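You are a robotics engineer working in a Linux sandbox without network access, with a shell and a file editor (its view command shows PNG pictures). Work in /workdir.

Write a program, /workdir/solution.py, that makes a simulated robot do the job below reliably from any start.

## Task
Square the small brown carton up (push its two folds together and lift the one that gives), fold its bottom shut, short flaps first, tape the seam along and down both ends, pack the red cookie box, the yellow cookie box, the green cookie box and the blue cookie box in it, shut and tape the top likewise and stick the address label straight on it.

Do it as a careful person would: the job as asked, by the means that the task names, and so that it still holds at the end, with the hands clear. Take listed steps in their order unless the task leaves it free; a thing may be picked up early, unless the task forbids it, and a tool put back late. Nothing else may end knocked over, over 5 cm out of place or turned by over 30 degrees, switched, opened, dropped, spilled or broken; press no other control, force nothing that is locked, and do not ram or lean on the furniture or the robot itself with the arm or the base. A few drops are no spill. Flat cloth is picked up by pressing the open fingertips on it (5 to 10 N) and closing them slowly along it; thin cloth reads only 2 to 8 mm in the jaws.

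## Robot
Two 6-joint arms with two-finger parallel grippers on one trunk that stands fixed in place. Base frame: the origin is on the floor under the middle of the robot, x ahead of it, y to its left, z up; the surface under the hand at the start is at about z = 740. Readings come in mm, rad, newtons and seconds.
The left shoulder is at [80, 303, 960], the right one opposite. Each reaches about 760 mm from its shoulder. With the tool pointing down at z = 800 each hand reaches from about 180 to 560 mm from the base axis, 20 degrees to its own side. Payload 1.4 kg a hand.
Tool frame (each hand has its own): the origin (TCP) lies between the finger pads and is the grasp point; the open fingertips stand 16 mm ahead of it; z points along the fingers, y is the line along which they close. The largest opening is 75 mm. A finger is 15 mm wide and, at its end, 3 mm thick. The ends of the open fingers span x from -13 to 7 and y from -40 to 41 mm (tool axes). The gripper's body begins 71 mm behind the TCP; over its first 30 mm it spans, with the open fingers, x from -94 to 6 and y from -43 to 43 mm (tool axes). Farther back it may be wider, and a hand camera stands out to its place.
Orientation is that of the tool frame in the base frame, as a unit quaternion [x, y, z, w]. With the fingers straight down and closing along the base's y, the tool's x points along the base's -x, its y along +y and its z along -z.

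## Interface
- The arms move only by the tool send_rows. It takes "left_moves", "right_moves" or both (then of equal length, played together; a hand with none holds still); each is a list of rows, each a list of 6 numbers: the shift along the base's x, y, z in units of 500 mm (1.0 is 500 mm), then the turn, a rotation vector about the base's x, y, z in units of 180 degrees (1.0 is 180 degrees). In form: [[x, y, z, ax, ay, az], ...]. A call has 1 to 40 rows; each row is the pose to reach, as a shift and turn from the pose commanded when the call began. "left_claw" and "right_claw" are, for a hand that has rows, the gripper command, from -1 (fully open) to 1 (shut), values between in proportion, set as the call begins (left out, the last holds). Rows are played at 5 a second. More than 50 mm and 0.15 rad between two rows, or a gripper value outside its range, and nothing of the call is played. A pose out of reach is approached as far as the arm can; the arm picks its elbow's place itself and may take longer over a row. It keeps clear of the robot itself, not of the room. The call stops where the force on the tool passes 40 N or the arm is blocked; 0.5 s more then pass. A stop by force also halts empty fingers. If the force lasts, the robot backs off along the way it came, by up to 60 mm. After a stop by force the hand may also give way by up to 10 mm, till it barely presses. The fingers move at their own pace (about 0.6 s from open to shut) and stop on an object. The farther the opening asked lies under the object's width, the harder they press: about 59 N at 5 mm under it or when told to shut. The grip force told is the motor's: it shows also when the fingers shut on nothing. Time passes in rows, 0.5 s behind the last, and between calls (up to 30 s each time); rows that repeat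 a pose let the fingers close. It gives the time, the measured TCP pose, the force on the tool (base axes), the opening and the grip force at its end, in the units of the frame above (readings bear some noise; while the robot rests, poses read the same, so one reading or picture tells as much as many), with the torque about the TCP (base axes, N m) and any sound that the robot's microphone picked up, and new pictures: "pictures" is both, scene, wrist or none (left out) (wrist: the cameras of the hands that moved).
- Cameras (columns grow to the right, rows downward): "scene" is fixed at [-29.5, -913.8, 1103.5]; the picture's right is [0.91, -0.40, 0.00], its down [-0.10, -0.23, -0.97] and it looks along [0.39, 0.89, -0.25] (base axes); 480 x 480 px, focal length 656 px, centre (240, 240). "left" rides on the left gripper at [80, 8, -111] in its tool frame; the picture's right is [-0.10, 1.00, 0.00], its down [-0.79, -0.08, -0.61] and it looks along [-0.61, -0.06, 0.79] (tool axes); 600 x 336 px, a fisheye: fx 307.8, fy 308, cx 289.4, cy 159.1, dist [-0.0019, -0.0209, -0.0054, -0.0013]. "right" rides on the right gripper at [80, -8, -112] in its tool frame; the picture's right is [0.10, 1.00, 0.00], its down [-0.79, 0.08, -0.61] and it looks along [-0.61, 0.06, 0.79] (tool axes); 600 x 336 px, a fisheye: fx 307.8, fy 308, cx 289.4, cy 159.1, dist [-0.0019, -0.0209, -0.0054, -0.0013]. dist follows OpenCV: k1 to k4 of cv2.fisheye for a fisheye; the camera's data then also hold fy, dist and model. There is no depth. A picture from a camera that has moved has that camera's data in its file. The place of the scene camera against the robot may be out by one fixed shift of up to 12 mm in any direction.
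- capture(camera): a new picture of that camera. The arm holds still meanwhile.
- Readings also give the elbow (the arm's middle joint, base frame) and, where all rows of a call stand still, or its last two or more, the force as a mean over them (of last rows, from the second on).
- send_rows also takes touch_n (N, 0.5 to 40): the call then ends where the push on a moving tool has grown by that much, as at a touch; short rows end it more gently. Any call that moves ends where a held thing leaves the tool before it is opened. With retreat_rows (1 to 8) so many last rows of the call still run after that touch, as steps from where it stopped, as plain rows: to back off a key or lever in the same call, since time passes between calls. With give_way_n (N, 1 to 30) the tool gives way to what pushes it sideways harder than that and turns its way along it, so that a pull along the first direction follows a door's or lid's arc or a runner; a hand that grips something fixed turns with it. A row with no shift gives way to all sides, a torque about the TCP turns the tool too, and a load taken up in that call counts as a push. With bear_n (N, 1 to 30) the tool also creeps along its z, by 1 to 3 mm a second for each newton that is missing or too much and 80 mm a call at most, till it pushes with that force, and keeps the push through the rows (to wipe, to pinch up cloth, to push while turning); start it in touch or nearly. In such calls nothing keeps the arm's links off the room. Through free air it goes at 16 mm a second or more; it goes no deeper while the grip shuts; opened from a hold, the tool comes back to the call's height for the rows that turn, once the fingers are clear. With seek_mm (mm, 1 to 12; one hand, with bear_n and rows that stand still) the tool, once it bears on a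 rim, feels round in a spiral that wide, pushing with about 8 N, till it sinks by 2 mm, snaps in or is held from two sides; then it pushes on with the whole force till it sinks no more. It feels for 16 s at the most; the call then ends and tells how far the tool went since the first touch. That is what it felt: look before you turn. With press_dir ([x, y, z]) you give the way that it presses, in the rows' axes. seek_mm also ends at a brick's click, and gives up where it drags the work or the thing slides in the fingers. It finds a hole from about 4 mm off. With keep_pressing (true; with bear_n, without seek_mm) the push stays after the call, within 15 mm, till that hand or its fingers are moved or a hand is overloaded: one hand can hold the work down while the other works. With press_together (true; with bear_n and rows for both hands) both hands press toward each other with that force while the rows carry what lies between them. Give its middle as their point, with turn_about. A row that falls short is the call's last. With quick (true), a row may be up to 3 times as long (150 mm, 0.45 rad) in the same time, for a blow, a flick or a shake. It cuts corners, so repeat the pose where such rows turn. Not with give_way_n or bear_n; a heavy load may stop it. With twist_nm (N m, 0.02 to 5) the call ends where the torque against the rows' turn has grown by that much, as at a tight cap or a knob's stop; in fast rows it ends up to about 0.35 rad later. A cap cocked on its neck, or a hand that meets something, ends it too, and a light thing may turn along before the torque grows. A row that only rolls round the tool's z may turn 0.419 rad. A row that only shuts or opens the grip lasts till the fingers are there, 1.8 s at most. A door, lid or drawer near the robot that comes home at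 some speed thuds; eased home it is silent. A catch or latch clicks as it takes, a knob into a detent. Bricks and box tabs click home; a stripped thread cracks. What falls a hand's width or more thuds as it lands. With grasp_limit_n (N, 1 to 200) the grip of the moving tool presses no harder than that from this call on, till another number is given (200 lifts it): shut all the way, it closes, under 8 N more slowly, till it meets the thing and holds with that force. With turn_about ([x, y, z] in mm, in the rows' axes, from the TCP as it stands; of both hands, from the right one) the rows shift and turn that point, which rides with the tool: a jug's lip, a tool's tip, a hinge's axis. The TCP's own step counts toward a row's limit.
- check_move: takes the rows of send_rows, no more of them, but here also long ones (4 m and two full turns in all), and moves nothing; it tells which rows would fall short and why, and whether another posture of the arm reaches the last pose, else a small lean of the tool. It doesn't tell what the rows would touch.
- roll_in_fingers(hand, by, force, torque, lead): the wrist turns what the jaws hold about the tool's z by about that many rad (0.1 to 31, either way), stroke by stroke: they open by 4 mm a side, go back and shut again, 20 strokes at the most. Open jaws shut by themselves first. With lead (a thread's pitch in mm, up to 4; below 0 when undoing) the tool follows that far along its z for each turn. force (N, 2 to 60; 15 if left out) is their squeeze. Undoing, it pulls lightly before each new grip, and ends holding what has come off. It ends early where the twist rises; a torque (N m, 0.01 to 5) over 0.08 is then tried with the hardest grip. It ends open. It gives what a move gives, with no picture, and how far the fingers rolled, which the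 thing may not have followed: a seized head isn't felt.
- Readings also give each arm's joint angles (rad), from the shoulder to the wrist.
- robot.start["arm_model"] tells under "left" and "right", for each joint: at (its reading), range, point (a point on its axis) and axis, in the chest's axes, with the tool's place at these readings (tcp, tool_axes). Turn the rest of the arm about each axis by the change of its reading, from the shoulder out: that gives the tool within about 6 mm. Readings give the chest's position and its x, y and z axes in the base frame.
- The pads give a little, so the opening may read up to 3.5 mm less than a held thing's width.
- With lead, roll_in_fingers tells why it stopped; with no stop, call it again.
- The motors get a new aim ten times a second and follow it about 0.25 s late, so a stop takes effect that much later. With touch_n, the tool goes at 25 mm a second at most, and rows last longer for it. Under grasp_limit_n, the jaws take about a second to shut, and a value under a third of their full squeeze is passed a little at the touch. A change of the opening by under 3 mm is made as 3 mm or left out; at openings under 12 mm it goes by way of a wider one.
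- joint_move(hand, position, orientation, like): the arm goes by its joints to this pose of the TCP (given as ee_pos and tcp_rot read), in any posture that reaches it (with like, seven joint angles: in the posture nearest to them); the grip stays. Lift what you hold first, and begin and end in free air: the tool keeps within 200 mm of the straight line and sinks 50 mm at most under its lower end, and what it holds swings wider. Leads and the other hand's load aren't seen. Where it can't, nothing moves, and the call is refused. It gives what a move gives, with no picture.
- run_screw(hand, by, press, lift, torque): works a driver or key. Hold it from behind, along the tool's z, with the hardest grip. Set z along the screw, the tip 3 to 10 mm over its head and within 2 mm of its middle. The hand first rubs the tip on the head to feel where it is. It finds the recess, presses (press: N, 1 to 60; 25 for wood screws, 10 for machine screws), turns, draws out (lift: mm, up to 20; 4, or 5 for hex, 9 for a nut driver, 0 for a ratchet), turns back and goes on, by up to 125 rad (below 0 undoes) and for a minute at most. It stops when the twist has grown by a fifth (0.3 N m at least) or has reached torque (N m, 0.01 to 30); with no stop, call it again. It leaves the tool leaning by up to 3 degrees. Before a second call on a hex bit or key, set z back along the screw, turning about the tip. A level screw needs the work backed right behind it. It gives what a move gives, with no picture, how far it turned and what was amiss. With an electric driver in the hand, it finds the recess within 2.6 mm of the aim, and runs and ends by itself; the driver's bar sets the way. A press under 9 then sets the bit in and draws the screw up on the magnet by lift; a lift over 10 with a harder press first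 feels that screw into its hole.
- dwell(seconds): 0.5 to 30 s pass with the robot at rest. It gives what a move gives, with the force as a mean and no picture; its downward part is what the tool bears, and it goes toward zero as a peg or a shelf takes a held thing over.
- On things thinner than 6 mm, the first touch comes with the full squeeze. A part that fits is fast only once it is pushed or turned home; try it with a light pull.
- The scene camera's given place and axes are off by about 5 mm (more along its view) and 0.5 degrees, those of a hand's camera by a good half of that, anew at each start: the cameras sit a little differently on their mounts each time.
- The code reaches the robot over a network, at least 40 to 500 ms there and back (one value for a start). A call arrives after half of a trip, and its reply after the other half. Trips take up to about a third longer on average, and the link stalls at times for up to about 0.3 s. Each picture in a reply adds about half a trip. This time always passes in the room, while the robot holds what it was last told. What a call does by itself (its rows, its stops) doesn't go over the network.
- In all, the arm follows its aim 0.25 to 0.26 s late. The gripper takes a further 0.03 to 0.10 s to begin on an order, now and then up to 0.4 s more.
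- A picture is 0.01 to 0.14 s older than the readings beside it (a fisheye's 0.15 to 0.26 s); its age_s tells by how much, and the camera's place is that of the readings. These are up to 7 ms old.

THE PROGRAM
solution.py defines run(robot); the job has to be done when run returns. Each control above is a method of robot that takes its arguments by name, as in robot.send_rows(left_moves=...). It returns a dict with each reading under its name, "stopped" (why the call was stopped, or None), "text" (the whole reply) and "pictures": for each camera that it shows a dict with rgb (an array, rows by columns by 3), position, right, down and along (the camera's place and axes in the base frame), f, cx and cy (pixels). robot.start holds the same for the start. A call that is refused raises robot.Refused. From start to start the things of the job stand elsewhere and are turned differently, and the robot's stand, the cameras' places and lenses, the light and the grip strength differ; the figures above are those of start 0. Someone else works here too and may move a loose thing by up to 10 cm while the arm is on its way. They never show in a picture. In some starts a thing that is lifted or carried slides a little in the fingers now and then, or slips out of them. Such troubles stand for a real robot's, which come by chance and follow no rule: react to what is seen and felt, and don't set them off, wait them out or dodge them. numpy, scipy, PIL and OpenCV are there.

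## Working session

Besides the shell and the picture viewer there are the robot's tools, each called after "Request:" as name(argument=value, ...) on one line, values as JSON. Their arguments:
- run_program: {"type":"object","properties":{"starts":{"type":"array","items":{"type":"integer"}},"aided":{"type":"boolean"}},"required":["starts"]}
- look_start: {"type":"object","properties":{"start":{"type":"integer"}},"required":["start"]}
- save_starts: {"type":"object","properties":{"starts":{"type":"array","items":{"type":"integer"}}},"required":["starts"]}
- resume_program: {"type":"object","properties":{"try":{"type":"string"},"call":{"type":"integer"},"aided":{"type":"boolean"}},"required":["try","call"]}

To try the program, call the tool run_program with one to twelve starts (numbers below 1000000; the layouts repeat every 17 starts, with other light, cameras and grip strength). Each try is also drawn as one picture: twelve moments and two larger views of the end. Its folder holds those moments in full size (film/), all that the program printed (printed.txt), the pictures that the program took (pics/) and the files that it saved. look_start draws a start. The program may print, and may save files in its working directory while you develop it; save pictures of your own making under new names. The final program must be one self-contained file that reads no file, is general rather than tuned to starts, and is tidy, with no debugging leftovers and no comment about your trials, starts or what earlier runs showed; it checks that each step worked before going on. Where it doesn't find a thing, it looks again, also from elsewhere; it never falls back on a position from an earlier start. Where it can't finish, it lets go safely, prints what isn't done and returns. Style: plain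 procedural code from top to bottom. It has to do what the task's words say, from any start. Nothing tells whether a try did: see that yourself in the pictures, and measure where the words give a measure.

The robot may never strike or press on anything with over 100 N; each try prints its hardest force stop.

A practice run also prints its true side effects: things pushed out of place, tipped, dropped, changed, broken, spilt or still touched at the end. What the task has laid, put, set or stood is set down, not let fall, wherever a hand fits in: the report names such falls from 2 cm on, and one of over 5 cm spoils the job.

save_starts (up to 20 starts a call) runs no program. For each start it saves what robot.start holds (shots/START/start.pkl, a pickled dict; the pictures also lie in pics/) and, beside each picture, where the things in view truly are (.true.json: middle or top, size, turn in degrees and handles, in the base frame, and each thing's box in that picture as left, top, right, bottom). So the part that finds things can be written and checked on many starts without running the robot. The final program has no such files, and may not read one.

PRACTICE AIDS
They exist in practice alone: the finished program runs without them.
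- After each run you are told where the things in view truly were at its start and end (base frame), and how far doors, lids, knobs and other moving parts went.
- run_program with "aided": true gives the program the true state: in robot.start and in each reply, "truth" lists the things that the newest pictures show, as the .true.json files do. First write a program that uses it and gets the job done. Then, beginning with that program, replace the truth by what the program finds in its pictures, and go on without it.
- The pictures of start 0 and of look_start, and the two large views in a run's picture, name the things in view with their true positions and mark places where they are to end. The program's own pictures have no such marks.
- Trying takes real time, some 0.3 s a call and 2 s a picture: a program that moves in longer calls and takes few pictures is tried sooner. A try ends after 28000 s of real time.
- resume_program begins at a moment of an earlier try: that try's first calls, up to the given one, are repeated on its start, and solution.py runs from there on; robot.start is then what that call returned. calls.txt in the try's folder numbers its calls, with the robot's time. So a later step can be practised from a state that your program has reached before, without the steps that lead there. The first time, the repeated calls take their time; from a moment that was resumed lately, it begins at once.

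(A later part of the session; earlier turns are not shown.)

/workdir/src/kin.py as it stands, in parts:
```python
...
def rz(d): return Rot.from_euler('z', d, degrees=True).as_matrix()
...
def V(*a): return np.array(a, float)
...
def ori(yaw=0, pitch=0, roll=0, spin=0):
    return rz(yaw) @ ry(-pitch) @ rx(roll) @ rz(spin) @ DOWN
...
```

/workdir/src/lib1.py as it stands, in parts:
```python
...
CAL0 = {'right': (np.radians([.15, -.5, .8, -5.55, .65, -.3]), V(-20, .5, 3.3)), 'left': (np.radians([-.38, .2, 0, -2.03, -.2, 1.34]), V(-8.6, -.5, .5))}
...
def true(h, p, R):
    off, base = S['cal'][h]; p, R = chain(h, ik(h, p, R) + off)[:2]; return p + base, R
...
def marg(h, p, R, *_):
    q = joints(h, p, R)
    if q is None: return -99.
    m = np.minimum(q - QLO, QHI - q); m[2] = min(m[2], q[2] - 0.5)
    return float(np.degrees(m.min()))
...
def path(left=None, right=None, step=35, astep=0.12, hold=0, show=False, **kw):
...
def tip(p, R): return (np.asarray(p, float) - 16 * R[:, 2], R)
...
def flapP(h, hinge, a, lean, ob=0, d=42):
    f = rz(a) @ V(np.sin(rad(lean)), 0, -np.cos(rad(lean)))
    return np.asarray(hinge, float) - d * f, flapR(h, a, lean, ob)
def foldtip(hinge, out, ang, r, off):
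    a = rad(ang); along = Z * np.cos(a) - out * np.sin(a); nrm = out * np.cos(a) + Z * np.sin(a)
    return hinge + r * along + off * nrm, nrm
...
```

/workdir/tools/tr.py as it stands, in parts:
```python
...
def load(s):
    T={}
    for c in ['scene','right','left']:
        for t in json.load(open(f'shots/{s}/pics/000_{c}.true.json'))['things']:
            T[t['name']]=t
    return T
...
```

```bash
cd /workdir; ls src tools; cat src/kin.py
```

```text
src:
kin.py
lib0.py
lib1.py
p1.py

tools:
b.py
cal1.py
cal2.py
cal3.py
camfit.py
gunview.py
held.py
iks.py
mont.py
sq.py
top.py
tr.py
v.py
z.py
import numpy as np, cv2, time
from scipy.spatial.transform import Rotation as Rot
np.set_printoptions(precision=1, suppress=True, linewidth=170)
def rz(d): return Rot.from_euler('z', d, degrees=True).as_matrix()
def ry(d): return Rot.from_euler('y', d, degrees=True).as_matrix()
def rx(d): return Rot.from_euler('x', d, degrees=True).as_matrix()
def rv(R): return Rot.from_matrix(R).as_rotvec()
def rm(v): return Rot.from_rotvec(v).as_matrix()
def V(*a): return np.array(a, float)
def unit(v): return np.asarray(v, float) / np.linalg.norm(v)
DOWN = np.diag([-1., 1, -1])
def ori(yaw=0, pitch=0, roll=0, spin=0):
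    return rz(yaw) @ ry(-pitch) @ rx(roll) @ rz(spin) @ DOWN
def axes(z, x):
    z = unit(z); x = unit(np.asarray(x, float) - z * np.dot(x, z))
    return np.c_[x, np.cross(z, x), z]
QLO = V(-2.58309, -1.53589, 0.03491, -1.53589, 0.03491, -2.05949)
QHI = V(3.01942, 2.05949, 3.05433, 1.53589, 3.10669, 2.05949)
def _r(ax, a):
    c, s = np.cos(a), np.sin(a)
    if ax == 0: return np.array([[1, 0, 0], [0, c, -s], [0, s, c]])
    if ax == 1: return np.array([[c, 0, s], [0, 1, 0], [-s, 0, c]])
    return np.array([[c, -s, 0], [s, c, 0], [0, 0, 1]])
def chain(h, q):
    g = 1 if h == 'right' else -1
    ang = (g * q[0], q[1], q[2] - np.pi / 2, q[3], -g * (q[4] - np.pi / 2), g * q[5])
    ax = (2, 1, 1, 1, 2, 0); sg = (g, 1, 1, 1, -g, g)
    link = (V(20, 0, 0), V(0, 0, 264), V(245, 0, 60), V(74, 0, 0), V(35.3, 0, 0), V(131, 0, -44))
    p = V(60, -300 * g, 960); R = np.eye(3); P = []; A = []
    for i in range(6):
        P.append(p); A.append(R[:, ax[i]] * sg[i])
        R = R @ _r(ax[i], ang[i]); p = p + R @ link[i]
    return p, R @ np.array([[0, 0, 1.], [0, 1, 0], [-1, 0, 0]]), np.array(P), np.array(A)
def jac(p, P, A): return np.r_[np.cross(A, p - P).T, A.T]
def ik(h, p, R):
    g = 1 if h == 'right' else -1
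    z = R[:, 2]
    w = np.asarray(p, float) - 166.3 * z - 44 * R[:, 0] - V(60, -300 * g, 960)
    a = np.arctan2(w[1], w[0])
    Rl = _r(2, -a) @ R
    zl = Rl[:, 2]
    yaw = np.arcsin(np.clip(zl[1], -1, 1)); pit = np.arctan2(-zl[2], zl[0])
    r = np.hypot(w[0], w[1]) - 20 - 74 * np.cos(pit); zz = w[2] + 74 * np.sin(pit)
    d = np.hypot(r, zz); L1, L2 = 264., np.hypot(245, 60)
    c = (d * d - L1 * L1 - L2 * L2) / (2 * L1 * L2)
    if abs(c) > 1: return None
    e = np.arccos(c)
    q2 = np.arctan2(r, zz) - np.arctan2(L2 * np.sin(e), L1 + L2 * c)
    q3 = e + np.arctan2(60, 245)
    q4 = pit - (q2 + q3 - np.pi / 2)
    q4 = (q4 + np.pi) % (2 * np.pi) - np.pi
    M = (_r(1, pit) @ _r(2, yaw)).T @ Rl
    roll = np.arctan2(M[2, 1], M[1, 1])
    return V(g * a, q2, q3, q4, np.pi / 2 - g * yaw, g * roll)
def margin(h, p, R):
    q = ik(h, p, R)
    if q is None: return -99.
    m = np.minimum(q - QLO, QHI - q); m[2] = min(m[2], q[2] - 0.5)
    return float(np.degrees(m.min()))
KP = V(80, 80, 80, 10, 10, 10)
def loaded(h, p, R, F, at=16):
    q = ik(h, p, R)
    p0, R0, P, A = chain(h, q)
    J = jac(p0 + at * R0[:, 2], P, A)
    return chain(h, q + J[:3].T @ np.asarray(F, float) / 1000 / KP)[:2]
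def handpts(w=0):
    P = []
    for z, t, xb in ((16, 2.5, -8), (5, 3.5, -13), (-7, 4.5, -18), (-29, 13.5, -27), (-50, 23, -36), (-70, 25, -45)):
        for s in (1, -1):
            for y in (w / 2, min(43, w / 2 + t)):
                P += [(7, s * y, z), (xb, s * y, z)]
    for z in (-71, -101):
        P += [(x, y, z) for x in (-94, -60, -27, 6) for y in (-43, 0, 43)]
    for z in (-120, -150, -180):
        P += [(-44 + 33 * np.cos(a), 33 * np.sin(a), z) for a in np.arange(8) * np.pi / 4]
    P += [(x, 0, -120) for x in (10, 35, 60)]
    P += [(90 + a, b, -124 + c) for a, b, c in ((22, 0, 0), (-22, 0, 0), (0, 24, 0), (0, -24, 0), (0, 0, 22), (0, 0, -22))]
    return np.array(P, float)
def boxdist(P, c, R, half):
    d = np.abs((P - c) @ R) - half
    return np.linalg.norm(np.maximum(d, 0), axis=1) + np.minimum(d.max(1), 0)
def shelf(p, R, w=0):
    return float(boxdist(p + handpts(w) @ R.T, V(0, 0, 835), np.eye(3), V(160, 490, 25)).min())
```

```bash
cd /workdir; cat src/lib1.py; cat src/p1.py; cat tools/b.py tools/v.py
```

```text
import pickle, copy, base64
Z = V(0, 0, 1)
HANDS = ('left', 'right')
LOG = {}; S = {}; BOT = []
PLAY = np.radians([.25, .6, .55, .4, .45, .35])
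CAL0 = {'right': (np.radians([.15, -.5, .8, -5.55, .65, -.3]), V(-20, .5, 3.3)), 'left': (np.radians([-.38, .2, 0, -2.03, -.2, 1.34]), V(-8.6, -.5, .5))}
def rad(d): return np.radians(d)
def az(a): return rz(a) @ V(1, 0, 0)
def run(robot):
    BOT.append(robot)
    if RESUME: S.update(pickle.loads(base64.b64decode(RESUME)))
    else: S.update(T={}, n=0)
    note(robot.start)
    if 'cal' not in S: S['cal'] = CAL0
    if 'cmd' not in S: S['cmd'] = {h: raw(h) for h in HANDS}
    if 'aim' not in S:
        S['aim'] = {h: true(h, *S['cmd'][h]) + (np.zeros(6),) for h in HANDS}; S['play'] = {h: np.zeros(6) for h in HANDS}
    try: main()
    finally:
        keep(); pickle.dump(LOG, open('state.pkl', 'wb')); print('calls', S['n'])
def keep(): LOG[S['n']] = pickle.dumps({k: v for k, v in S.items() if k != 'pics'})
def call(name, **kw):
    if S['n'] not in LOG: keep()
    r = getattr(BOT[0], name)(**kw); S['n'] += 1; note(r); return r
def note(r):
    if 'left_ee_pos' in r: S['last'] = {k: v for k, v in r.items() if k != 'pictures'}
    S.setdefault('pics', {}).update(r.get('pictures') or {})
    if r.get('truth') is not None: S['now'] = {t['name'].replace('small brown carton', 'c').strip(): t for t in r['truth']}; S['T'].update(S['now'])
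def raw(h):
    r = S['last']; return np.array(r[h + '_ee_pos'], float), Rot.from_quat(r[h + '_tcp_rot']).as_matrix()
def true(h, p, R):
    off, base = S['cal'][h]; p, R = chain(h, ik(h, p, R) + off)[:2]; return p + base, R
def meas(h): return true(h, *raw(h))
def force(h): return np.array(S['last'][h + '_ft_force'])
def joints(h, p, R):
    off, base = S['cal'][h]; q = ik(h, np.asarray(p, float) - base, R)
    return None if q is None else q - off
def marg(h, p, R, *_):
    q = joints(h, p, R)
    if q is None: return -99.
    m = np.minimum(q - QLO, QHI - q); m[2] = min(m[2], q[2] - 0.5)
    return float(np.degrees(m.min()))
def bearing(h, p, R, loads):
    q = ik(h, p, R)
    if q is None: return p, R
    _, _, P, A = chain(h, q)
    return p, R, sum(jac(at, P, A)[:3].T @ np.asarray(F, float) for at, F in loads) / 1000 / KP
def full(x): return (np.asarray(x[0], float), x[1], x[2] if len(x) > 2 else np.zeros(6))
def path(left=None, right=None, step=35, astep=0.12, hold=0, show=False, **kw):
    T = {h: [full(x) for x in t] for h, t in (('left', left), ('right', right)) if t is not None}
    rows = {h: [] for h in T}; cur = {h: S['aim'][h] for h in T}
    for k in range(len(next(iter(T.values())))):
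        n = max(max(1, int(np.ceil(np.linalg.norm(T[h][k][0] - cur[h][0]) / step)), int(np.ceil(np.linalg.norm(rv(T[h][k][1] @ cur[h][1].T)) / astep))) for h in T)
        for h in T:
            (p0, R0, t0), (p, R, t) = cur[h], T[h][k]; w = rv(R @ R0.T)
            rows[h] += [(p0 + (p - p0) * s, rm(w * s) @ R0, t0 + (t - t0) * s) for s in np.arange(1, n + 1) / n]
            cur[h] = T[h][k]
    out = {}
    for h in T:
        rows[h] += [rows[h][-1]] * hold
        m = [marg(h, *x) for x in rows[h]]
        if min(m) < 1:
            q = joints(h, *rows[h][int(np.argmin(m))][:2]); print('!! margin', h, round(min(m)), None if q is None else np.degrees(q).round(), 'row', int(np.argmin(m)), 'of', len(m))
            if min(m) < -6: raise RuntimeError('reach')
        q0 = joints(h, *S['aim'][h][:2]) + S['aim'][h][2]; s = S['play'][h]; out[h] = []
        for p, R, t in rows[h]:
            q = joints(h, p, R) + t; s = np.clip(s + (q - q0) / rad(.2), -1, 1); q0 = q
            out[h].append((chain(h, np.clip(q + PLAY * s, QLO + .01, QHI - .01))[:2], s))
        w = [shelf(*x[0], S['last'][h + '_opening']) for x in out[h]]
        if min(w) < 15: print('!! shelf', h, round(min(w)), 'row', int(np.argmin(w)), 'of', len(w))
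    N = len(next(iter(rows.values())))
    for i0 in range(0, N, 40):
        a = {}; i1 = min(N, i0 + 40)
        for h in T:
            p0, R0 = S['cmd'][h]
            a[h + '_moves'] = [list(map(float, np.r_[(p - p0) / 500, rv(R @ R0.T) / np.pi])) for (p, R), _ in out[h][i0:i1]]
        k2 = dict(kw)
        if i1 < N: k2.pop('pictures', None)
        r = call('send_rows', **a, **k2)
        for h in T: S['cmd'][h], S['play'][h] = out[h][i1 - 1]; S['aim'][h] = rows[h][i1 - 1]
        odd = [k + ': ' + str(r[k]) for k in r if not k.startswith(('left_', 'right_', 'chest', 'left joints', 'right joints', 'stop')) and k not in ('t', 'text', 'pictures', 'truth')]
        bad = r['stopped'] or any('out of reach' in o for o in odd)
        if show or bad or odd:
            for h in T:
                p, R = meas(h)
                print('#%d' % S['n'], h[0], 'at', p, 'err', p - S['aim'][h][0], np.degrees(rv(R @ S['aim'][h][1].T)), 'F', force(h), 'op', r[h + '_opening'])
            if bad or odd: print('   ', r['stopped'] or '', *odd)
        if bad:
            for h in T: S['cmd'][h] = raw(h); S['aim'][h] = full(meas(h)); S['play'][h] = np.zeros(6)
        keep()
        if bad: break
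    return r
def go(left=None, right=None, **kw): return path(left and [left], right and [right], **kw)
def seq(L, **k): return path([x['left'] for x in L], [x['right'] for x in L], **k)
def jway(h, p, R, n=8, start=None):
    q0 = ik(h, *(start or S['aim'][h])[:2]); q1 = ik(h, p, R)
    return [chain(h, q0 + (q1 - q0) * t)[:2] for t in np.linspace(0, 1, n + 1)[1:]]
def jgo(left=None, right=None, n=6, **kw):
    kw.setdefault('step', 38); kw.setdefault('astep', 0.115)
    return path(left and jway('left', *left[:2], n), right and jway('right', *right[:2], n), **kw)
def claw(h, v, n=1, **kw):
    r = call('send_rows', **{h + '_moves': [[0.] * 6] * n, h + '_claw': v}, **kw)
    print('#%d' % S['n'], h, 'claw', r[h + '_opening'], r[h + '_grasp_force']); return r
def jaw(mm): return 1 - mm / 37.5
def snap(*cams):
    for c in cams: call('capture', camera=c)
def cs(tag='', extra=()):
    T = S['now']; o = '#%d %s ' % (S['n'], tag)
    if 'c left wall' in T and 'c right wall' in T: o += 'mid %s ' % ((V(*T['c left wall']['centre']) + V(*T['c right wall']['centre'])) / 2).round()
    if 'c' in T: o += 'y%s t%s ' % (T['c']['yaw'], T['c']['tilt'])
    w = [T[k]['now'] if k != 'c back wall' else 180 - T[k]['now'] for k in ('c left wall', 'c right wall', 'c back wall') if k in T]
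    if w: o += 'th=%.1f ' % w[0]
    for k in sorted(T):
        if 'flap' in k and abs(T[k]['now']) > 0.9: o += k.split()[1][0].upper() + k.split()[2][0] + '=%.0f ' % T[k]['now']
    for k in extra:
        if k in T: o += '| %s %s y%s t%s ' % (k[-5:], T[k]['centre'], T[k].get('yaw'), T[k].get('tilt'))
    print(o.replace('.0', ''))
def tip(p, R): return (np.asarray(p, float) - 16 * R[:, 2], R)
def rep(*hs):
    o = ''
    for h in hs or HANDS:
        p, R = meas(h); o += ' %s %s F%s' % (h[0], p + 16 * R[:, 2], force(h))
    cs(o)
def ms(h, L): print(h, [round(marg(h, *x)) for x in L])
def cframe():
    T = S['T']; a = V(*T['c left wall']['centre']); b = V(*T['c right wall']['centre'])
    return (a + b) / 2, np.degrees(np.arctan2(*(b - a)[1::-1]))
def flapR(h, a, lean, ob=0):
    g = 1 if h == 'right' else -1
    f = V(np.sin(rad(lean)), 0, -np.cos(rad(lean))); nrm = np.cross(f, V(0, 1, 0))
    z = rm(nrm * rad(ob * g)) @ f
    return rz(a) @ axes(z, -g * np.cross(nrm, z))
def flapP(h, hinge, a, lean, ob=0, d=42):
    f = rz(a) @ V(np.sin(rad(lean)), 0, -np.cos(rad(lean)))
    return np.asarray(hinge, float) - d * f, flapR(h, a, lean, ob)
def foldtip(hinge, out, ang, r, off):
    a = rad(ang); along = Z * np.cos(a) - out * np.sin(a); nrm = out * np.cos(a) + Z * np.sin(a)
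    return hinge + r * along + off * nrm, nrm
ROL = V(142, -52, 0)
def gunR(m, e):
    e = rad(e); gx = -(m * np.cos(e) + Z * np.sin(e)); gy = -m * np.sin(e) + Z * np.cos(e)
    return np.c_[gx, gy, np.cross(gx, gy)]
def guntool(pr, G, gx, p): return pr + G @ (V(gx, -18, 0) - ROL), G @ ori(0, p)
def gs(tag=''):
    t = S['now'].get('red tape gun'); print('#%d' % S['n'], tag, t and {k: v for k, v in t.items() if k not in ('name', 'box')})
def main():
    def P(ang,d,r=62,off=7,F=0,b=35,up=0):
        T=S['T']; c,a=cframe(); u=az(a); e=az(a+T['c left wall']['now']); out=np.cross(Z,e)
        hinge=V(*T['c left wall']['centre'])+e*(75-d); hinge[2]=912
        t,nn=foldtip(hinge,out,ang,r,off); t=t+Z*up
        return bearing('left',*tip(t,ori(a,b)),[(t,-F*nn)])
    jgo(left=P(0,20,62,35,up=60),left_claw=1); cs()
    go(left=P(0,20,62,15),hold=1); rep('left')
    A=lambda: S['T']['c left bottom flap']['now']
    def until(goal):
        for i in range(12):
            x=A()
            if x>goal-3: break
            go(left=P(min(x+14,goal),20+np.clip(x-40,0,30),F=min(2+x/6,6)),hold=1,step=8); rep('left')
    for goal in (45,90,140):
        until(goal); x=A()
        path(left=[P(x-k,20+np.clip(x-k-40,0,30)) for k in (10,20,30,40,50,60)],hold=1,step=10); rep('left'); print('RELEASED')
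    go(left=P(A()-10,50,up=70),pictures='both'); rep()
import sys,pickle,base64,glob
res='None'
if len(sys.argv)>2:
    d=glob.glob(f'/workdir/runs/{int(sys.argv[2]):03d}_*')[0]
    L=pickle.load(open(d+'/state.pkl','rb'))
    n=int(sys.argv[3]) if len(sys.argv)>3 else max(L)
    res=repr(base64.b64encode(L[n]).decode()); print(d,n)
open('/workdir/solution.py','w').write(f'RESUME = {res}\n'+''.join(open('/workdir/src/'+f).read() for f in ['kin.py','lib1.py',sys.argv[1]]))
import sys,glob,os
from PIL import Image,ImageDraw
import numpy as np
# v.py [-t TRY] [-c cols] [-s scale] [-g gamma] items: index into the run's pics (after 000), or fNN for film frames; none = all pics
a=sys.argv[1:]; o={'-t':None,'-c':'3','-s':'1','-g':'0.8'}
while a and a[0] in o: o[a[0]]=a[1]; a=a[2:]
d=sorted(glob.glob('/workdir/runs/'+('*' if o['-t'] is None else o['-t']+'*')))[-1]
P=[f for f in sorted(glob.glob(d+'/pics/*.png')) if '/000_' not in f]; F=sorted(glob.glob(d+'/film/*.png'))
fs=[F[int(x[1:])] if x[0]=='f' else glob.glob(d+'/pics/'+x+'*.png')[0] if '_' in x else P[int(x)] for x in a] or P
s=float(o['-s']); ims=[]
for f in fs:
    i=Image.open(f).convert('RGB'); i=i.resize((int(i.width*s),int(i.height*s)),Image.LANCZOS)
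    i=Image.fromarray((255*(np.asarray(i)/255.)**float(o['-g'])).astype(np.uint8)); ImageDraw.Draw(i).text((3,3),os.path.basename(f),fill=(0,255,0)); ims.append(i)
c=int(o['-c']); rows=[ims[i:i+c] for i in range(0,len(ims),c)]
A=Image.new('RGB',(max(sum(i.width for i in r) for r in rows),sum(max(i.height for i in r) for r in rows))); y=0
for r in rows:
    x=0
    for i in r: A.paste(i,(x,y)); x+=i.width
    y+=max(i.height for i in r)
A.save('/workdir/view/a.png'); print(d,[os.path.basename(f)[:-4] for f in P][:60],A.size)
```

```bash
cd /workdir; cat runs/044_start0/printed.txt; sed -n '/^def main/,$p' runs/043_start0/solution.py; sed -n '/^def main/,$p' runs/032_start0/solution.py
```

```text
#31  mid [321.   6. 866.] y-90 t90 th=79.5 
#32  l [379.1 112.1 972.9] F[ 2.9 -0.6  0.5] mid [321.   6. 866.] y-90 t90 th=79.5 
#33  l [371.1  88.  971.1] F[-0.9  2.9 -0.7] mid [321.   4. 866.] y-90 t90 th=80.2 Lb=12 
#34  l [368.9  72.6 969.4] F[0.2 3.1 1.4] mid [320.   0. 866.] y-90 t90 th=83 Lb=24 
#35  l [367.5  57.3 960.9] F[0.3 2.1 1.8] mid [320.   0. 866.] y-90 t90 th=83.4 Fb=-2 Lb=38 
#36  l [367.1  52.4 956.5] F[0.3 4.2 2.2] mid [320.  -0. 866.] y-90 t90 th=83.7 Fb=-3 Lb=44 
#37  l [375.6 118.9 968.8] F[ 1.6 -0.6  0.9] mid [320.  -0. 866.] y-90 t90 th=83.7 Fb=-2 Lb=20 
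RELEASED
#38  l [367.1  58.4 963.2] F[-0.2  2.5  0. ] mid [320.  -0. 866.] y-90 t90 th=83.9 Fb=-2 Lb=36 
#39  l [366.   46.6 951.5] F[-1.1  2.3  2.8] mid [320.  -2. 866.] y-90 t90 th=84.6 Fb=-3 Lb=50 
#40  l [366.3  44.6 950.2] F[2.3 5.9 7.2] mid [320.  -4. 866.] y-89 t90 th=85.4 Fb=-2 Lb=51 
#41  l [366.9  43.7 950. ] F[2.9 5.7 8. ] mid [320.  -4. 866.] y-89 t90 th=85.9 Fb=-2 Lb=52 
#42  l [367.   43.7 949.8] F[1.5 7.6 7.4] mid [320.  -4. 866.] y-89 t90 th=85.9 Fb=-2 Lb=52 
#43  l [367.   43.7 949.8] F[0.9 7.4 7.3] mid [320.  -4. 866.] y-89 t90 th=85.9 Fb=-2 Lb=52 
#44  l [367.   43.7 949.8] F[1.3 6.2 6.5] mid [320.  -4. 866.] y-89 t90 th=85.9 Fb=-2 Lb=52 
#45  l [367.   43.7 949.8] F[1.3 6.6 7.3] mid [320.  -4. 866.] y-89 t90 th=85.9 Fb=-2 Lb=52 
#46  l [367.   43.7 949.8] F[0.2 7.3 8. ] mid [320.  -4. 866.] y-89 t90 th=85.9 Fb=-2 Lb=52 
#47  l [367.   43.7 949.8] F[1.1 6.6 6.1] mid [320.  -4. 866.] y-89 t90 th=85.9 Fb=-2 Lb=52 
#48  l [367.   43.7 949.8] F[1.3 6.8 7.1] mid [320.  -4. 866.] y-89 t90 th=85.9 Fb=-2 Lb=52 
#49  l [367.   43.7 949.8] F[0.7 5.9 7.2] mid [320.  -4. 866.] y-89 t90 th=85.9 Fb=-2 Lb=52 
#50  l [374.6 109.5 971.5] F[ 1.5 -1.2  1.2] mid [320.  -4. 866.] y-89 t90 th=85.7 Fb=-2 Lb=28 
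RELEASED
#51  l [365.8  49.  955.5] F[-2.   2.1 -0.7] mid [320.  -4. 866.] y-89 t90 th=85.7 Fb=-2 Lb=46 
#52  l [366.6  42.5 946.9] F[1.  4.2 5.6] mid [322.  -6. 866.] y-90 t90 th=85.8 Fb=-2 Lb=53 
#53  l [367.   41.8 946.5] F[2.6 6.  6.7] mid [322.  -8. 866.] y-90 t90 th=86.4 Bt=1 Fb=-2 Lb=53 
#54  l [367.   41.7 946.5] F[1.7 6.5 5.8] mid [322.  -8. 866.] y-90 t90 th=86.4 Bt=1 Fb=-2 Lb=53 
#55  l [367.   41.7 946.5] F[1.4 6.8 6.9] mid [322.  -8. 866.] y-90 t90 th=86.4 Bt=1 Fb=-2 Lb=53 
#56  l [367.   41.7 946.5] F[0.8 6.5 7.6] mid [322.  -8. 866.] y-90 t90 th=86.4 Bt=1 Fb=-2 Lb=53 
#57  l [367.   41.7 946.5] F[-0.1  6.3  7. ] mid [322.  -8. 866.] y-90 t90 th=86.4 Bt=1 Fb=-2 Lb=53 
#58  l [367.   41.7 946.4] F[1.8 6.6 6.7] mid [322.  -8. 866.] y-90 t90 th=86.4 Bt=1 Fb=-2 Lb=53 
#59  l [367.   41.7 946.4] F[0.5 5.5 6.2] mid [322.  -8. 866.] y-90 t90 th=86.4 Bt=1 Fb=-2 Lb=53 
#60  l [367.   41.7 946.4] F[0.2 6.5 6.8] mid [322.  -8. 866.] y-90 t90 th=86.4 Bt=1 Fb=-2 Lb=53 
#61  l [367.   41.7 946.4] F[1.1 6.8 7.1] mid [322.  -8. 866.] y-90 t90 th=86.4 Bt=1 Fb=-2 Lb=53 
#62  l [367.   41.7 946.4] F[0.6 6.6 5.3] mid [322.  -8. 866.] y-90 t90 th=86.4 Bt=1 Fb=-2 Lb=53 
#63  l [376.1 104.7 971.6] F[ 2.  -0.7  0.6] mid [321.  -8. 866.] y-90 t90 th=86.3 Bt=1 Fb=-2 Lb=30 
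RELEASED
#64  l [ 344.9   79.1 1041.4] F[-1.  -0.1 -1. ] r [397.4 -42.9 940.2] F[2.4 0.3 2.9] mid [322.  -8. 866.] y-90 t90 th=86.3 Bt=1 Fb=-2 Ft=1 Lb=30 
calls 64
def main():
    h='right'; H=V(332,-55,894)
    p,R=flapP(h,H,0,78,22,38)
    path(right=[tip(V(360,-190,1000),ori(0,12,30))],right_claw=jaw(45))
    def low(x,z,l):
        R=flapR(h,0,l,22); return V(x,H[1]+6-(305-x)*.3,z)-16*R[:,2]-22*R[:,1],R
    jgo(right=low(240,950,50))
    path(right=[low(240,878,50),low(270,876,62),low(305,876,76)],hold=1,step=15,show=True); cs()
    r=go(right=(p+Z*5,R),hold=3,right_claw=1); cs(); print(r['right_opening']); assert r['right_opening']>.5
    L=[flapP(h,H+V(0,0,50),0,78,22,38)]+[flapP(h,V(335+(78-l)*.8,-50,950+min(78-l,40)*.5),0,l,22,38) for l in (60,45,30,15)]+[flapP(h,V(396,-45,940),0,0,22,38)]; ms(h,L)
    path(right=L,hold=1,step=20,astep=.1,show=True); cs()
    go(right=flapP(h,V(396,-45,914),0,0,22,38),hold=1,step=8,show=True,pictures='scene'); cs()
    c,a=cframe(); u=az(a); c[2]=912; n=az(a+90)
    def P(ang,r=55,off=8,F=0,b=35,up=0):
        t,nn=foldtip(c-100*u+n*(45-30*np.clip((ang-45)/45,0,1)),-u,ang,r,off); t=t+Z*up
        return bearing('left',*tip(t,ori(a,b)),[(t,-F*nn)])
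    jgo(left=P(0,55,45,up=60),left_claw=1); cs()
    go(left=P(0,55,25),hold=1); rep()
    for x in (10,20,30,45,60,90,110,130,145):
        go(left=P(x,F=min(x/15,3)),hold=2,step=8); rep()
    snap('scene')
    for x in (120,100,80,60):
        go(left=P(x),hold=1,step=10); rep()
    go(left=P(60,up=70),pictures='both'); rep()
def main():
    c0=V(350,87,740); a0=-100; c1=V(385,5,740); a1=-90
    def frame(th):
        s=np.clip((th-7)/63,0,1); a=a0+(a1-a0)*s; return c0+(c1-c0)*s,rz(a)@V(1,0,0),a
    def B(th):
        c,u,a=frame(th)
        t=np.radians(th); du=max(-3,(3-11*np.cos(t))/max(np.sin(t),.3))
        return c+100*u+3*Z+(u*np.cos(t)+Z*np.sin(t))*150+(du-12)*u-4*Z
    def right(th,h,f,dz=0):
        c,u,a=frame(th); b=B(th)
        return bearing('right',*tip(b-dz*Z,ori(a+90,12,30)),[(b,-h*u-f*Z)])
    def left(th,F):
        c,u,a=frame(th); A=c-100*u
        return bearing('left',*tip(A-3*u-2*Z,ori(a+90,8,-35)),[(A,F*u)])
    for th,h,f,F in ((14,12,1,12),(22,9,1.5,10),(35,7,2,8),(50,5,2.5,5),(70,4,3,4),(85,3,5,3),(96,3,10,3)):
        go(left=left(th,F),right=right(th,h,f,5*(th>90)),hold=1,step=8); cs('cmd %d'%th)
    c,u,a=frame(90); A=c-100*u
    path(left=[tip(A-50*u+Z*70,ori(0,8,-35)),tip(A-150*u+Z*170,ori(0,20,-35))],hold=1); cs('left off')
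    for th,h,f in ((108,1.5,8),(120,1,6),(135,1,4),(139,1,4)):
        go(right=right(th,h,f,4),hold=1,step=10); cs('cmd %d'%th)
    path(right=[right(th,0,0) for th in (135,120,105,92)]+[tip(B(92)+40*u+25*Z,ori(0,12,30))],step=10); cs()
    mid,a=centre(); mid[2]=832; print(mid,a)
    jgo(**SQ(mid+Z*40,a,45,155),left_claw=-.6,right_claw=-.6); cs()
    seq([SQ(mid,a,45,125)],hold=1,pictures='scene'); rep()
    F=9
    seq([SQ(mid,a,45,103,f) for f in (0,F)],hold=2,step=8); rep()
    for dz in (15,40):
        seq([SQ(mid+Z*dz,a,45,103,F)],hold=1,step=10); rep()
    m2=V(350,5,905)
    seq([SQ(m2,-90,30,103,F)],hold=1,step=15,pictures='scene'); rep()
    seq([SQ(m2,-90,p,103,F) for p in (15,0,-15,-30,-45)],hold=2,step=15,astep=.08,pictures='scene'); rep()
    m2[2]=860
    seq([SQ(m2,-90,-45,103,F)],hold=2,step=8,pictures='scene'); rep()
    seq([SQ(m2,-90,-45,103,1),SQ(m2,-90,-45,135)],hold=2,step=8,pictures='scene'); cs(); print(centre())
```

```bash
cd /workdir; python3 -c "
import json
d=json.load(open('shots/0/pics/000_scene.true.json')) if __import__('os').path.exists('shots/0/pics/000_scene.true.json') else None
print(json.dumps(d,indent=0)[:6000].replace('\n',' '))
"; ls shots/0 shots/0/pics; ls runs/044_start0 runs/044_start0/film
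```

```text
{ "time_s": 0.0, "things": [ { "name": "small brown carton", "centre": [ 350.0, 84.0, 741.0 ], "size": [ 200.0, 100.0, 3.0 ], "yaw": -99.0, "tilt": 0, "foot_top_z": [ 740.0, 743.0 ] }, { "name": "red cookie box", "centre": [ 305.0, 311.0, 759.0 ], "size": [ 84.0, 54.0, 38.0 ], "yaw": -77.0, "tilt": 0, "foot_top_z": [ 740.0, 778.0 ], "box": [ 126, 231, 171, 262 ] }, { "name": "small brown carton inside", "top": [ 306.0, 91.0, 818.0 ], "size": [ 188.0, 138.0 ], "yaw": -99.0 }, { "name": "yellow cookie box", "centre": [ 413.0, 425.0, 759.0 ], "size": [ 84.0, 54.0, 38.0 ], "yaw": -144.0, "tilt": 0, "foot_top_z": [ 740.0, 778.0 ], "box": [ 161, 215, 203, 243 ] }, { "name": "green cookie box", "centre": [ 437.0, 292.0, 759.0 ], "size": [ 84.0, 54.0, 38.0 ], "yaw": -54.0, "tilt": 0, "foot_top_z": [ 740.0, 778.0 ], "box": [ 189, 228, 238, 257 ] }, { "name": "blue cookie box", "centre": [ 534.0, 454.0, 759.0 ], "size": [ 84.0, 54.0, 38.0 ], "yaw": 179.0, "tilt": 0, "foot_top_z": [ 740.0, 778.0 ], "box": [ 207, 210, 249, 232 ] }, { "name": "address label", "centre": [ 371.0, -434.0, 815.0 ], "size": [ 76.0, 114.0, 0.0 ], "yaw": -90.0, "tilt": 0, "foot_top_z": [ 814.0, 816.0 ], "box": [ 348, 344, 480, 396 ] }, { "name": "small brown carton back bottom flap", "centre": [ 239.0, -50.0, 750.0 ], "handles": [ [ 205.0, -77.0, 750.0 ] ], "moves": "turns", "axis": [ -0.16, -0.99, 0.0 ], "pivot": [ 277.0, -56.0, 750.0 ], "now": 0.0, "shut_open": [ 90.0, 0.0 ], "box": [ 160, 293, 212, 342 ] }, { "name": "small brown carton back wall", "centre": [ 326.0, -64.0, 750.0 ], "moves": "turns", "axis": [ -0.99, 0.16, 0.0 ], "pivot": [ 310.0, -163.0, 748.0 ], "now": 178.0, "shut_open": [ 90.0, 0.0 ], "box": [ 186, 287, 285, 342 ] }, { "name": "small brown carton right wall", "centre": [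 322.0, -89.0, 744.0 ], "moves": "turns", "axis": [ -0.99, 0.16, 0.0 ], "pivot": [ 334.0, -15.0, 743.0 ], "now": 2.0, "shut_open": [ 90.0, 0.0 ], "box": [ 214, 336, 282, 344 ] }, { "name": "small brown carton front bottom flap", "centre": [ 263.0, 98.0, 741.0 ], "handles": [ [ 239.0, 134.0, 741.0 ] ], "moves": "turns", "axis": [ 0.16, 0.99, 0.0 ], "pivot": [ 301.0, 92.0, 741.0 ], "now": 0.0, "shut_open": [ 90.0, 0.0 ] }, { "name": "small brown carton left bottom flap", "centre": [ 271.0, 122.0, 748.0 ], "handles": [ [ 237.0, 103.0, 748.0 ] ], "moves": "turns", "axis": [ -0.16, -0.99, 0.03 ], "pivot": [ 308.0, 116.0, 748.0 ], "now": 0.0, "shut_open": [ 90.0, 0.0 ], "box": [ 137, 269, 188, 295 ] }, { "name": "small brown carton left wall", "centre": [ 354.0, 108.0, 748.0 ], "moves": "turns", "axis": [ -0.99, 0.16, 0.0 ], "pivot": [ 342.0, 34.0, 749.0 ], "now": 2.0, "shut_open": [ 90.0, 0.0 ], "box": [ 174, 265, 244, 292 ] }, { "name": "small brown carton back top flap", "centre": [ 413.0, -78.0, 750.0 ], "handles": [ [ 442.0, -83.0, 750.0 ] ], "moves": "turns", "axis": [ 0.16, 0.99, 0.0 ], "pivot": [ 375.0, -72.0, 750.0 ], "now": 0.0, "shut_open": [ 90.0, 0.0 ], "box": [ 248, 284, 335, 334 ] }, { "name": "small brown carton right top flap", "centre": [ 405.0, -103.0, 744.0 ], "handles": [ [ 435.0, -107.0, 744.0 ] ], "moves": "turns", "axis": [ -0.16, -0.99, 0.03 ], "pivot": [ 368.0, -97.0, 744.0 ], "now": -0.0, "shut_open": [ 90.0, 0.0 ], "box": [ 282, 330, 333, 337 ] }, { "name": "small brown carton front top flap", "centre": [ 437.0, 70.0, 741.0 ], "handles": [ [ 466.0, 65.0, 741.0 ] ], "moves": "turns", "axis": [ -0.16, -0.99, 0.0 ], "pivot": [ 399.0, 76.0, 741.0 ], "now": 0.0, "shut_open": [ 90.0, 0.0 ] } ] }
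shots/0:
pics
start.pkl

shots/0/pics:
000_left.json
000_left.png
000_left.true.json
000_right.json
000_right.png
000_right.true.json
000_scene.json
000_scene.png
000_scene.true.json
runs/044_start0:
calls.txt
film
film.png
pics
printed.txt
solution.py
state.pkl

runs/044_start0/film:
00_32s.png
01_38s.png
02_51s.png
03_57s.png
04_62s.png
05_68s.png
06_79s.png
07_85s.png
08_90s.png
09_96s.png
10_103s.png
11_103s.png
```

View /workdir/start0/pics/000_scene.png

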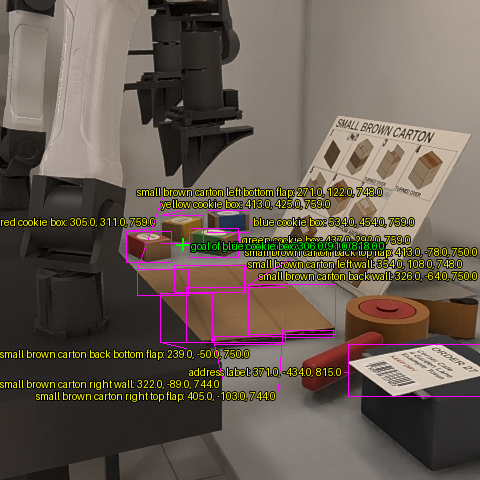

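```bash
cd /workdir; cat >> src/lib1.py <<'EOF'
def cloud(w=0):
    P = []
    for z in np.arange(16, -71, -8.):
        t = np.interp(-z, (-16, -5, 7, 29, 50, 70), (2.5, 3.5, 4.5, 13.5, 23, 25)); xb = np.interp(-z, (-16, -5, 7, 29, 50, 70), (-8, -13, -18, -27, -36, -45))
        P += [(x, s * y, z) for s in (1, -1) for y in (w / 2, min(43, w / 2 + t)) for x in np.linspace(xb, 7, 4)]
    P += [(x, y, z) for z in (-71, -86, -101) for x in np.linspace(-94, 6, 9) for y in np.linspace(-43, 43, 8)]
    P += [(-44 + 35 * np.cos(a), 35 * np.sin(a), z) for a in np.arange(12) * np.pi / 6 for z in range(-110, -220, -15)]
    P += [(x, y, -120) for x in (10, 25, 40, 55) for y in (-15, 15)]
    P += [(90 + a, b, -124 + c) for a in (-20, 0, 20) for b in (-22, 0, 22) for c in (-20, 0, 20)]
    return np.array(P, float)
def apart(l, r, wl=0, wr=0):
    from scipy.spatial import cKDTree
    return float(cKDTree(l[0] + cloud(wl) @ l[1].T).query(r[0] + cloud(wr) @ r[1].T)[0].min())
EOF
cat > tools/e.py <<'EOF'
RESUME=None
exec(open('/workdir/src/kin.py').read()); exec(open('/workdir/src/lib1.py').read())
S['cal']=CAL0
EOF
cat > /tmp/t.py <<'EOF'
exec(open('/workdir/tools/e.py').read())
r=flapP('right',V(396,-45,914),0,0,22,38)
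for p in (V(367,52.4,956.5),V(367,43.7,950)): print(apart(tip(p,ori(-90,35)),r))
for b in (35,45,55):
  for ang,rr in ((0,55),(45,55),(90,45),(115,42)):
    t,nn=foldtip(V(330,100,912),V(0,1,0),ang,rr,5); l=tip(t,ori(-90,b)); print(b,ang,round(apart(l,r)),round(marg('left',*l)))
print('left yaw')
for ob in (0,10,22,35):
  for c in ((321,0),(350,0),(380,0),(380,50),(380,-50)):
    o=[]
    for a in (-30,0,30,60,75,90,115):
        H=V(*c,914)+rz(a)@V(75,45,0); o.append(round(marg('left',*flapP('left',H,a,0,ob,38))))
    print(ob,c,o)
EOF
python3 /tmp/t.py
```

```text
21.458952364479227
11.478240007176153
35 0 73 28
35 45 31 35
35 90 17 44
35 115 31 48
45 0 94 34
45 45 52 43
45 90 36 49
45 115 48 49
55 0 114 36
55 45 72 39
55 90 58 39
55 115 68 39
left yaw
0 (321, 0) [-8, -1, 6, 11, 13, 14, 15]
0 (350, 0) [-99, -11, 1, 8, 11, 12, 14]
0 (380, 0) [-99, -99, -7, 4, 8, 10, 12]
0 (380, 50) [-99, -8, 2, 8, 11, 13, 15]
0 (380, -50) [-99, -99, -99, -3, 2, 5, 8]
10 (321, 0) [-4, 10, 20, 24, 24, 22, 18]
10 (350, 0) [-99, 5, 16, 22, 23, 22, 17]
10 (380, 0) [-99, -8, 12, 20, 21, 20, 17]
10 (380, 50) [-99, 3, 15, 22, 23, 23, 20]
10 (380, -50) [-99, -99, 5, 16, 17, 16, 12]
22 (321, 0) [0, 22, 35, 39, 37, 32, 19]
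22 (350, 0) [-99, 17, 33, 38, 37, 32, 20]
22 (380, 0) [-99, 11, 30, 37, 36, 33, 21]
22 (380, 50) [-99, 13, 31, 38, 38, 35, 25]
22 (380, -50) [-99, -2, 28, 35, 33, 29, 16]
35 (321, 0) [2, 34, 52, 54, 51, 42, 19]
35 (350, 0) [-13, 30, 50, 56, 52, 44, 22]
35 (380, 0) [-99, 24, 48, 56, 53, 46, 24]
35 (380, 50) [-99, 23, 47, 56, 55, 49, 30]
35 (380, -50) [-99, 24, 48, 55, 51, 42, 18]
```

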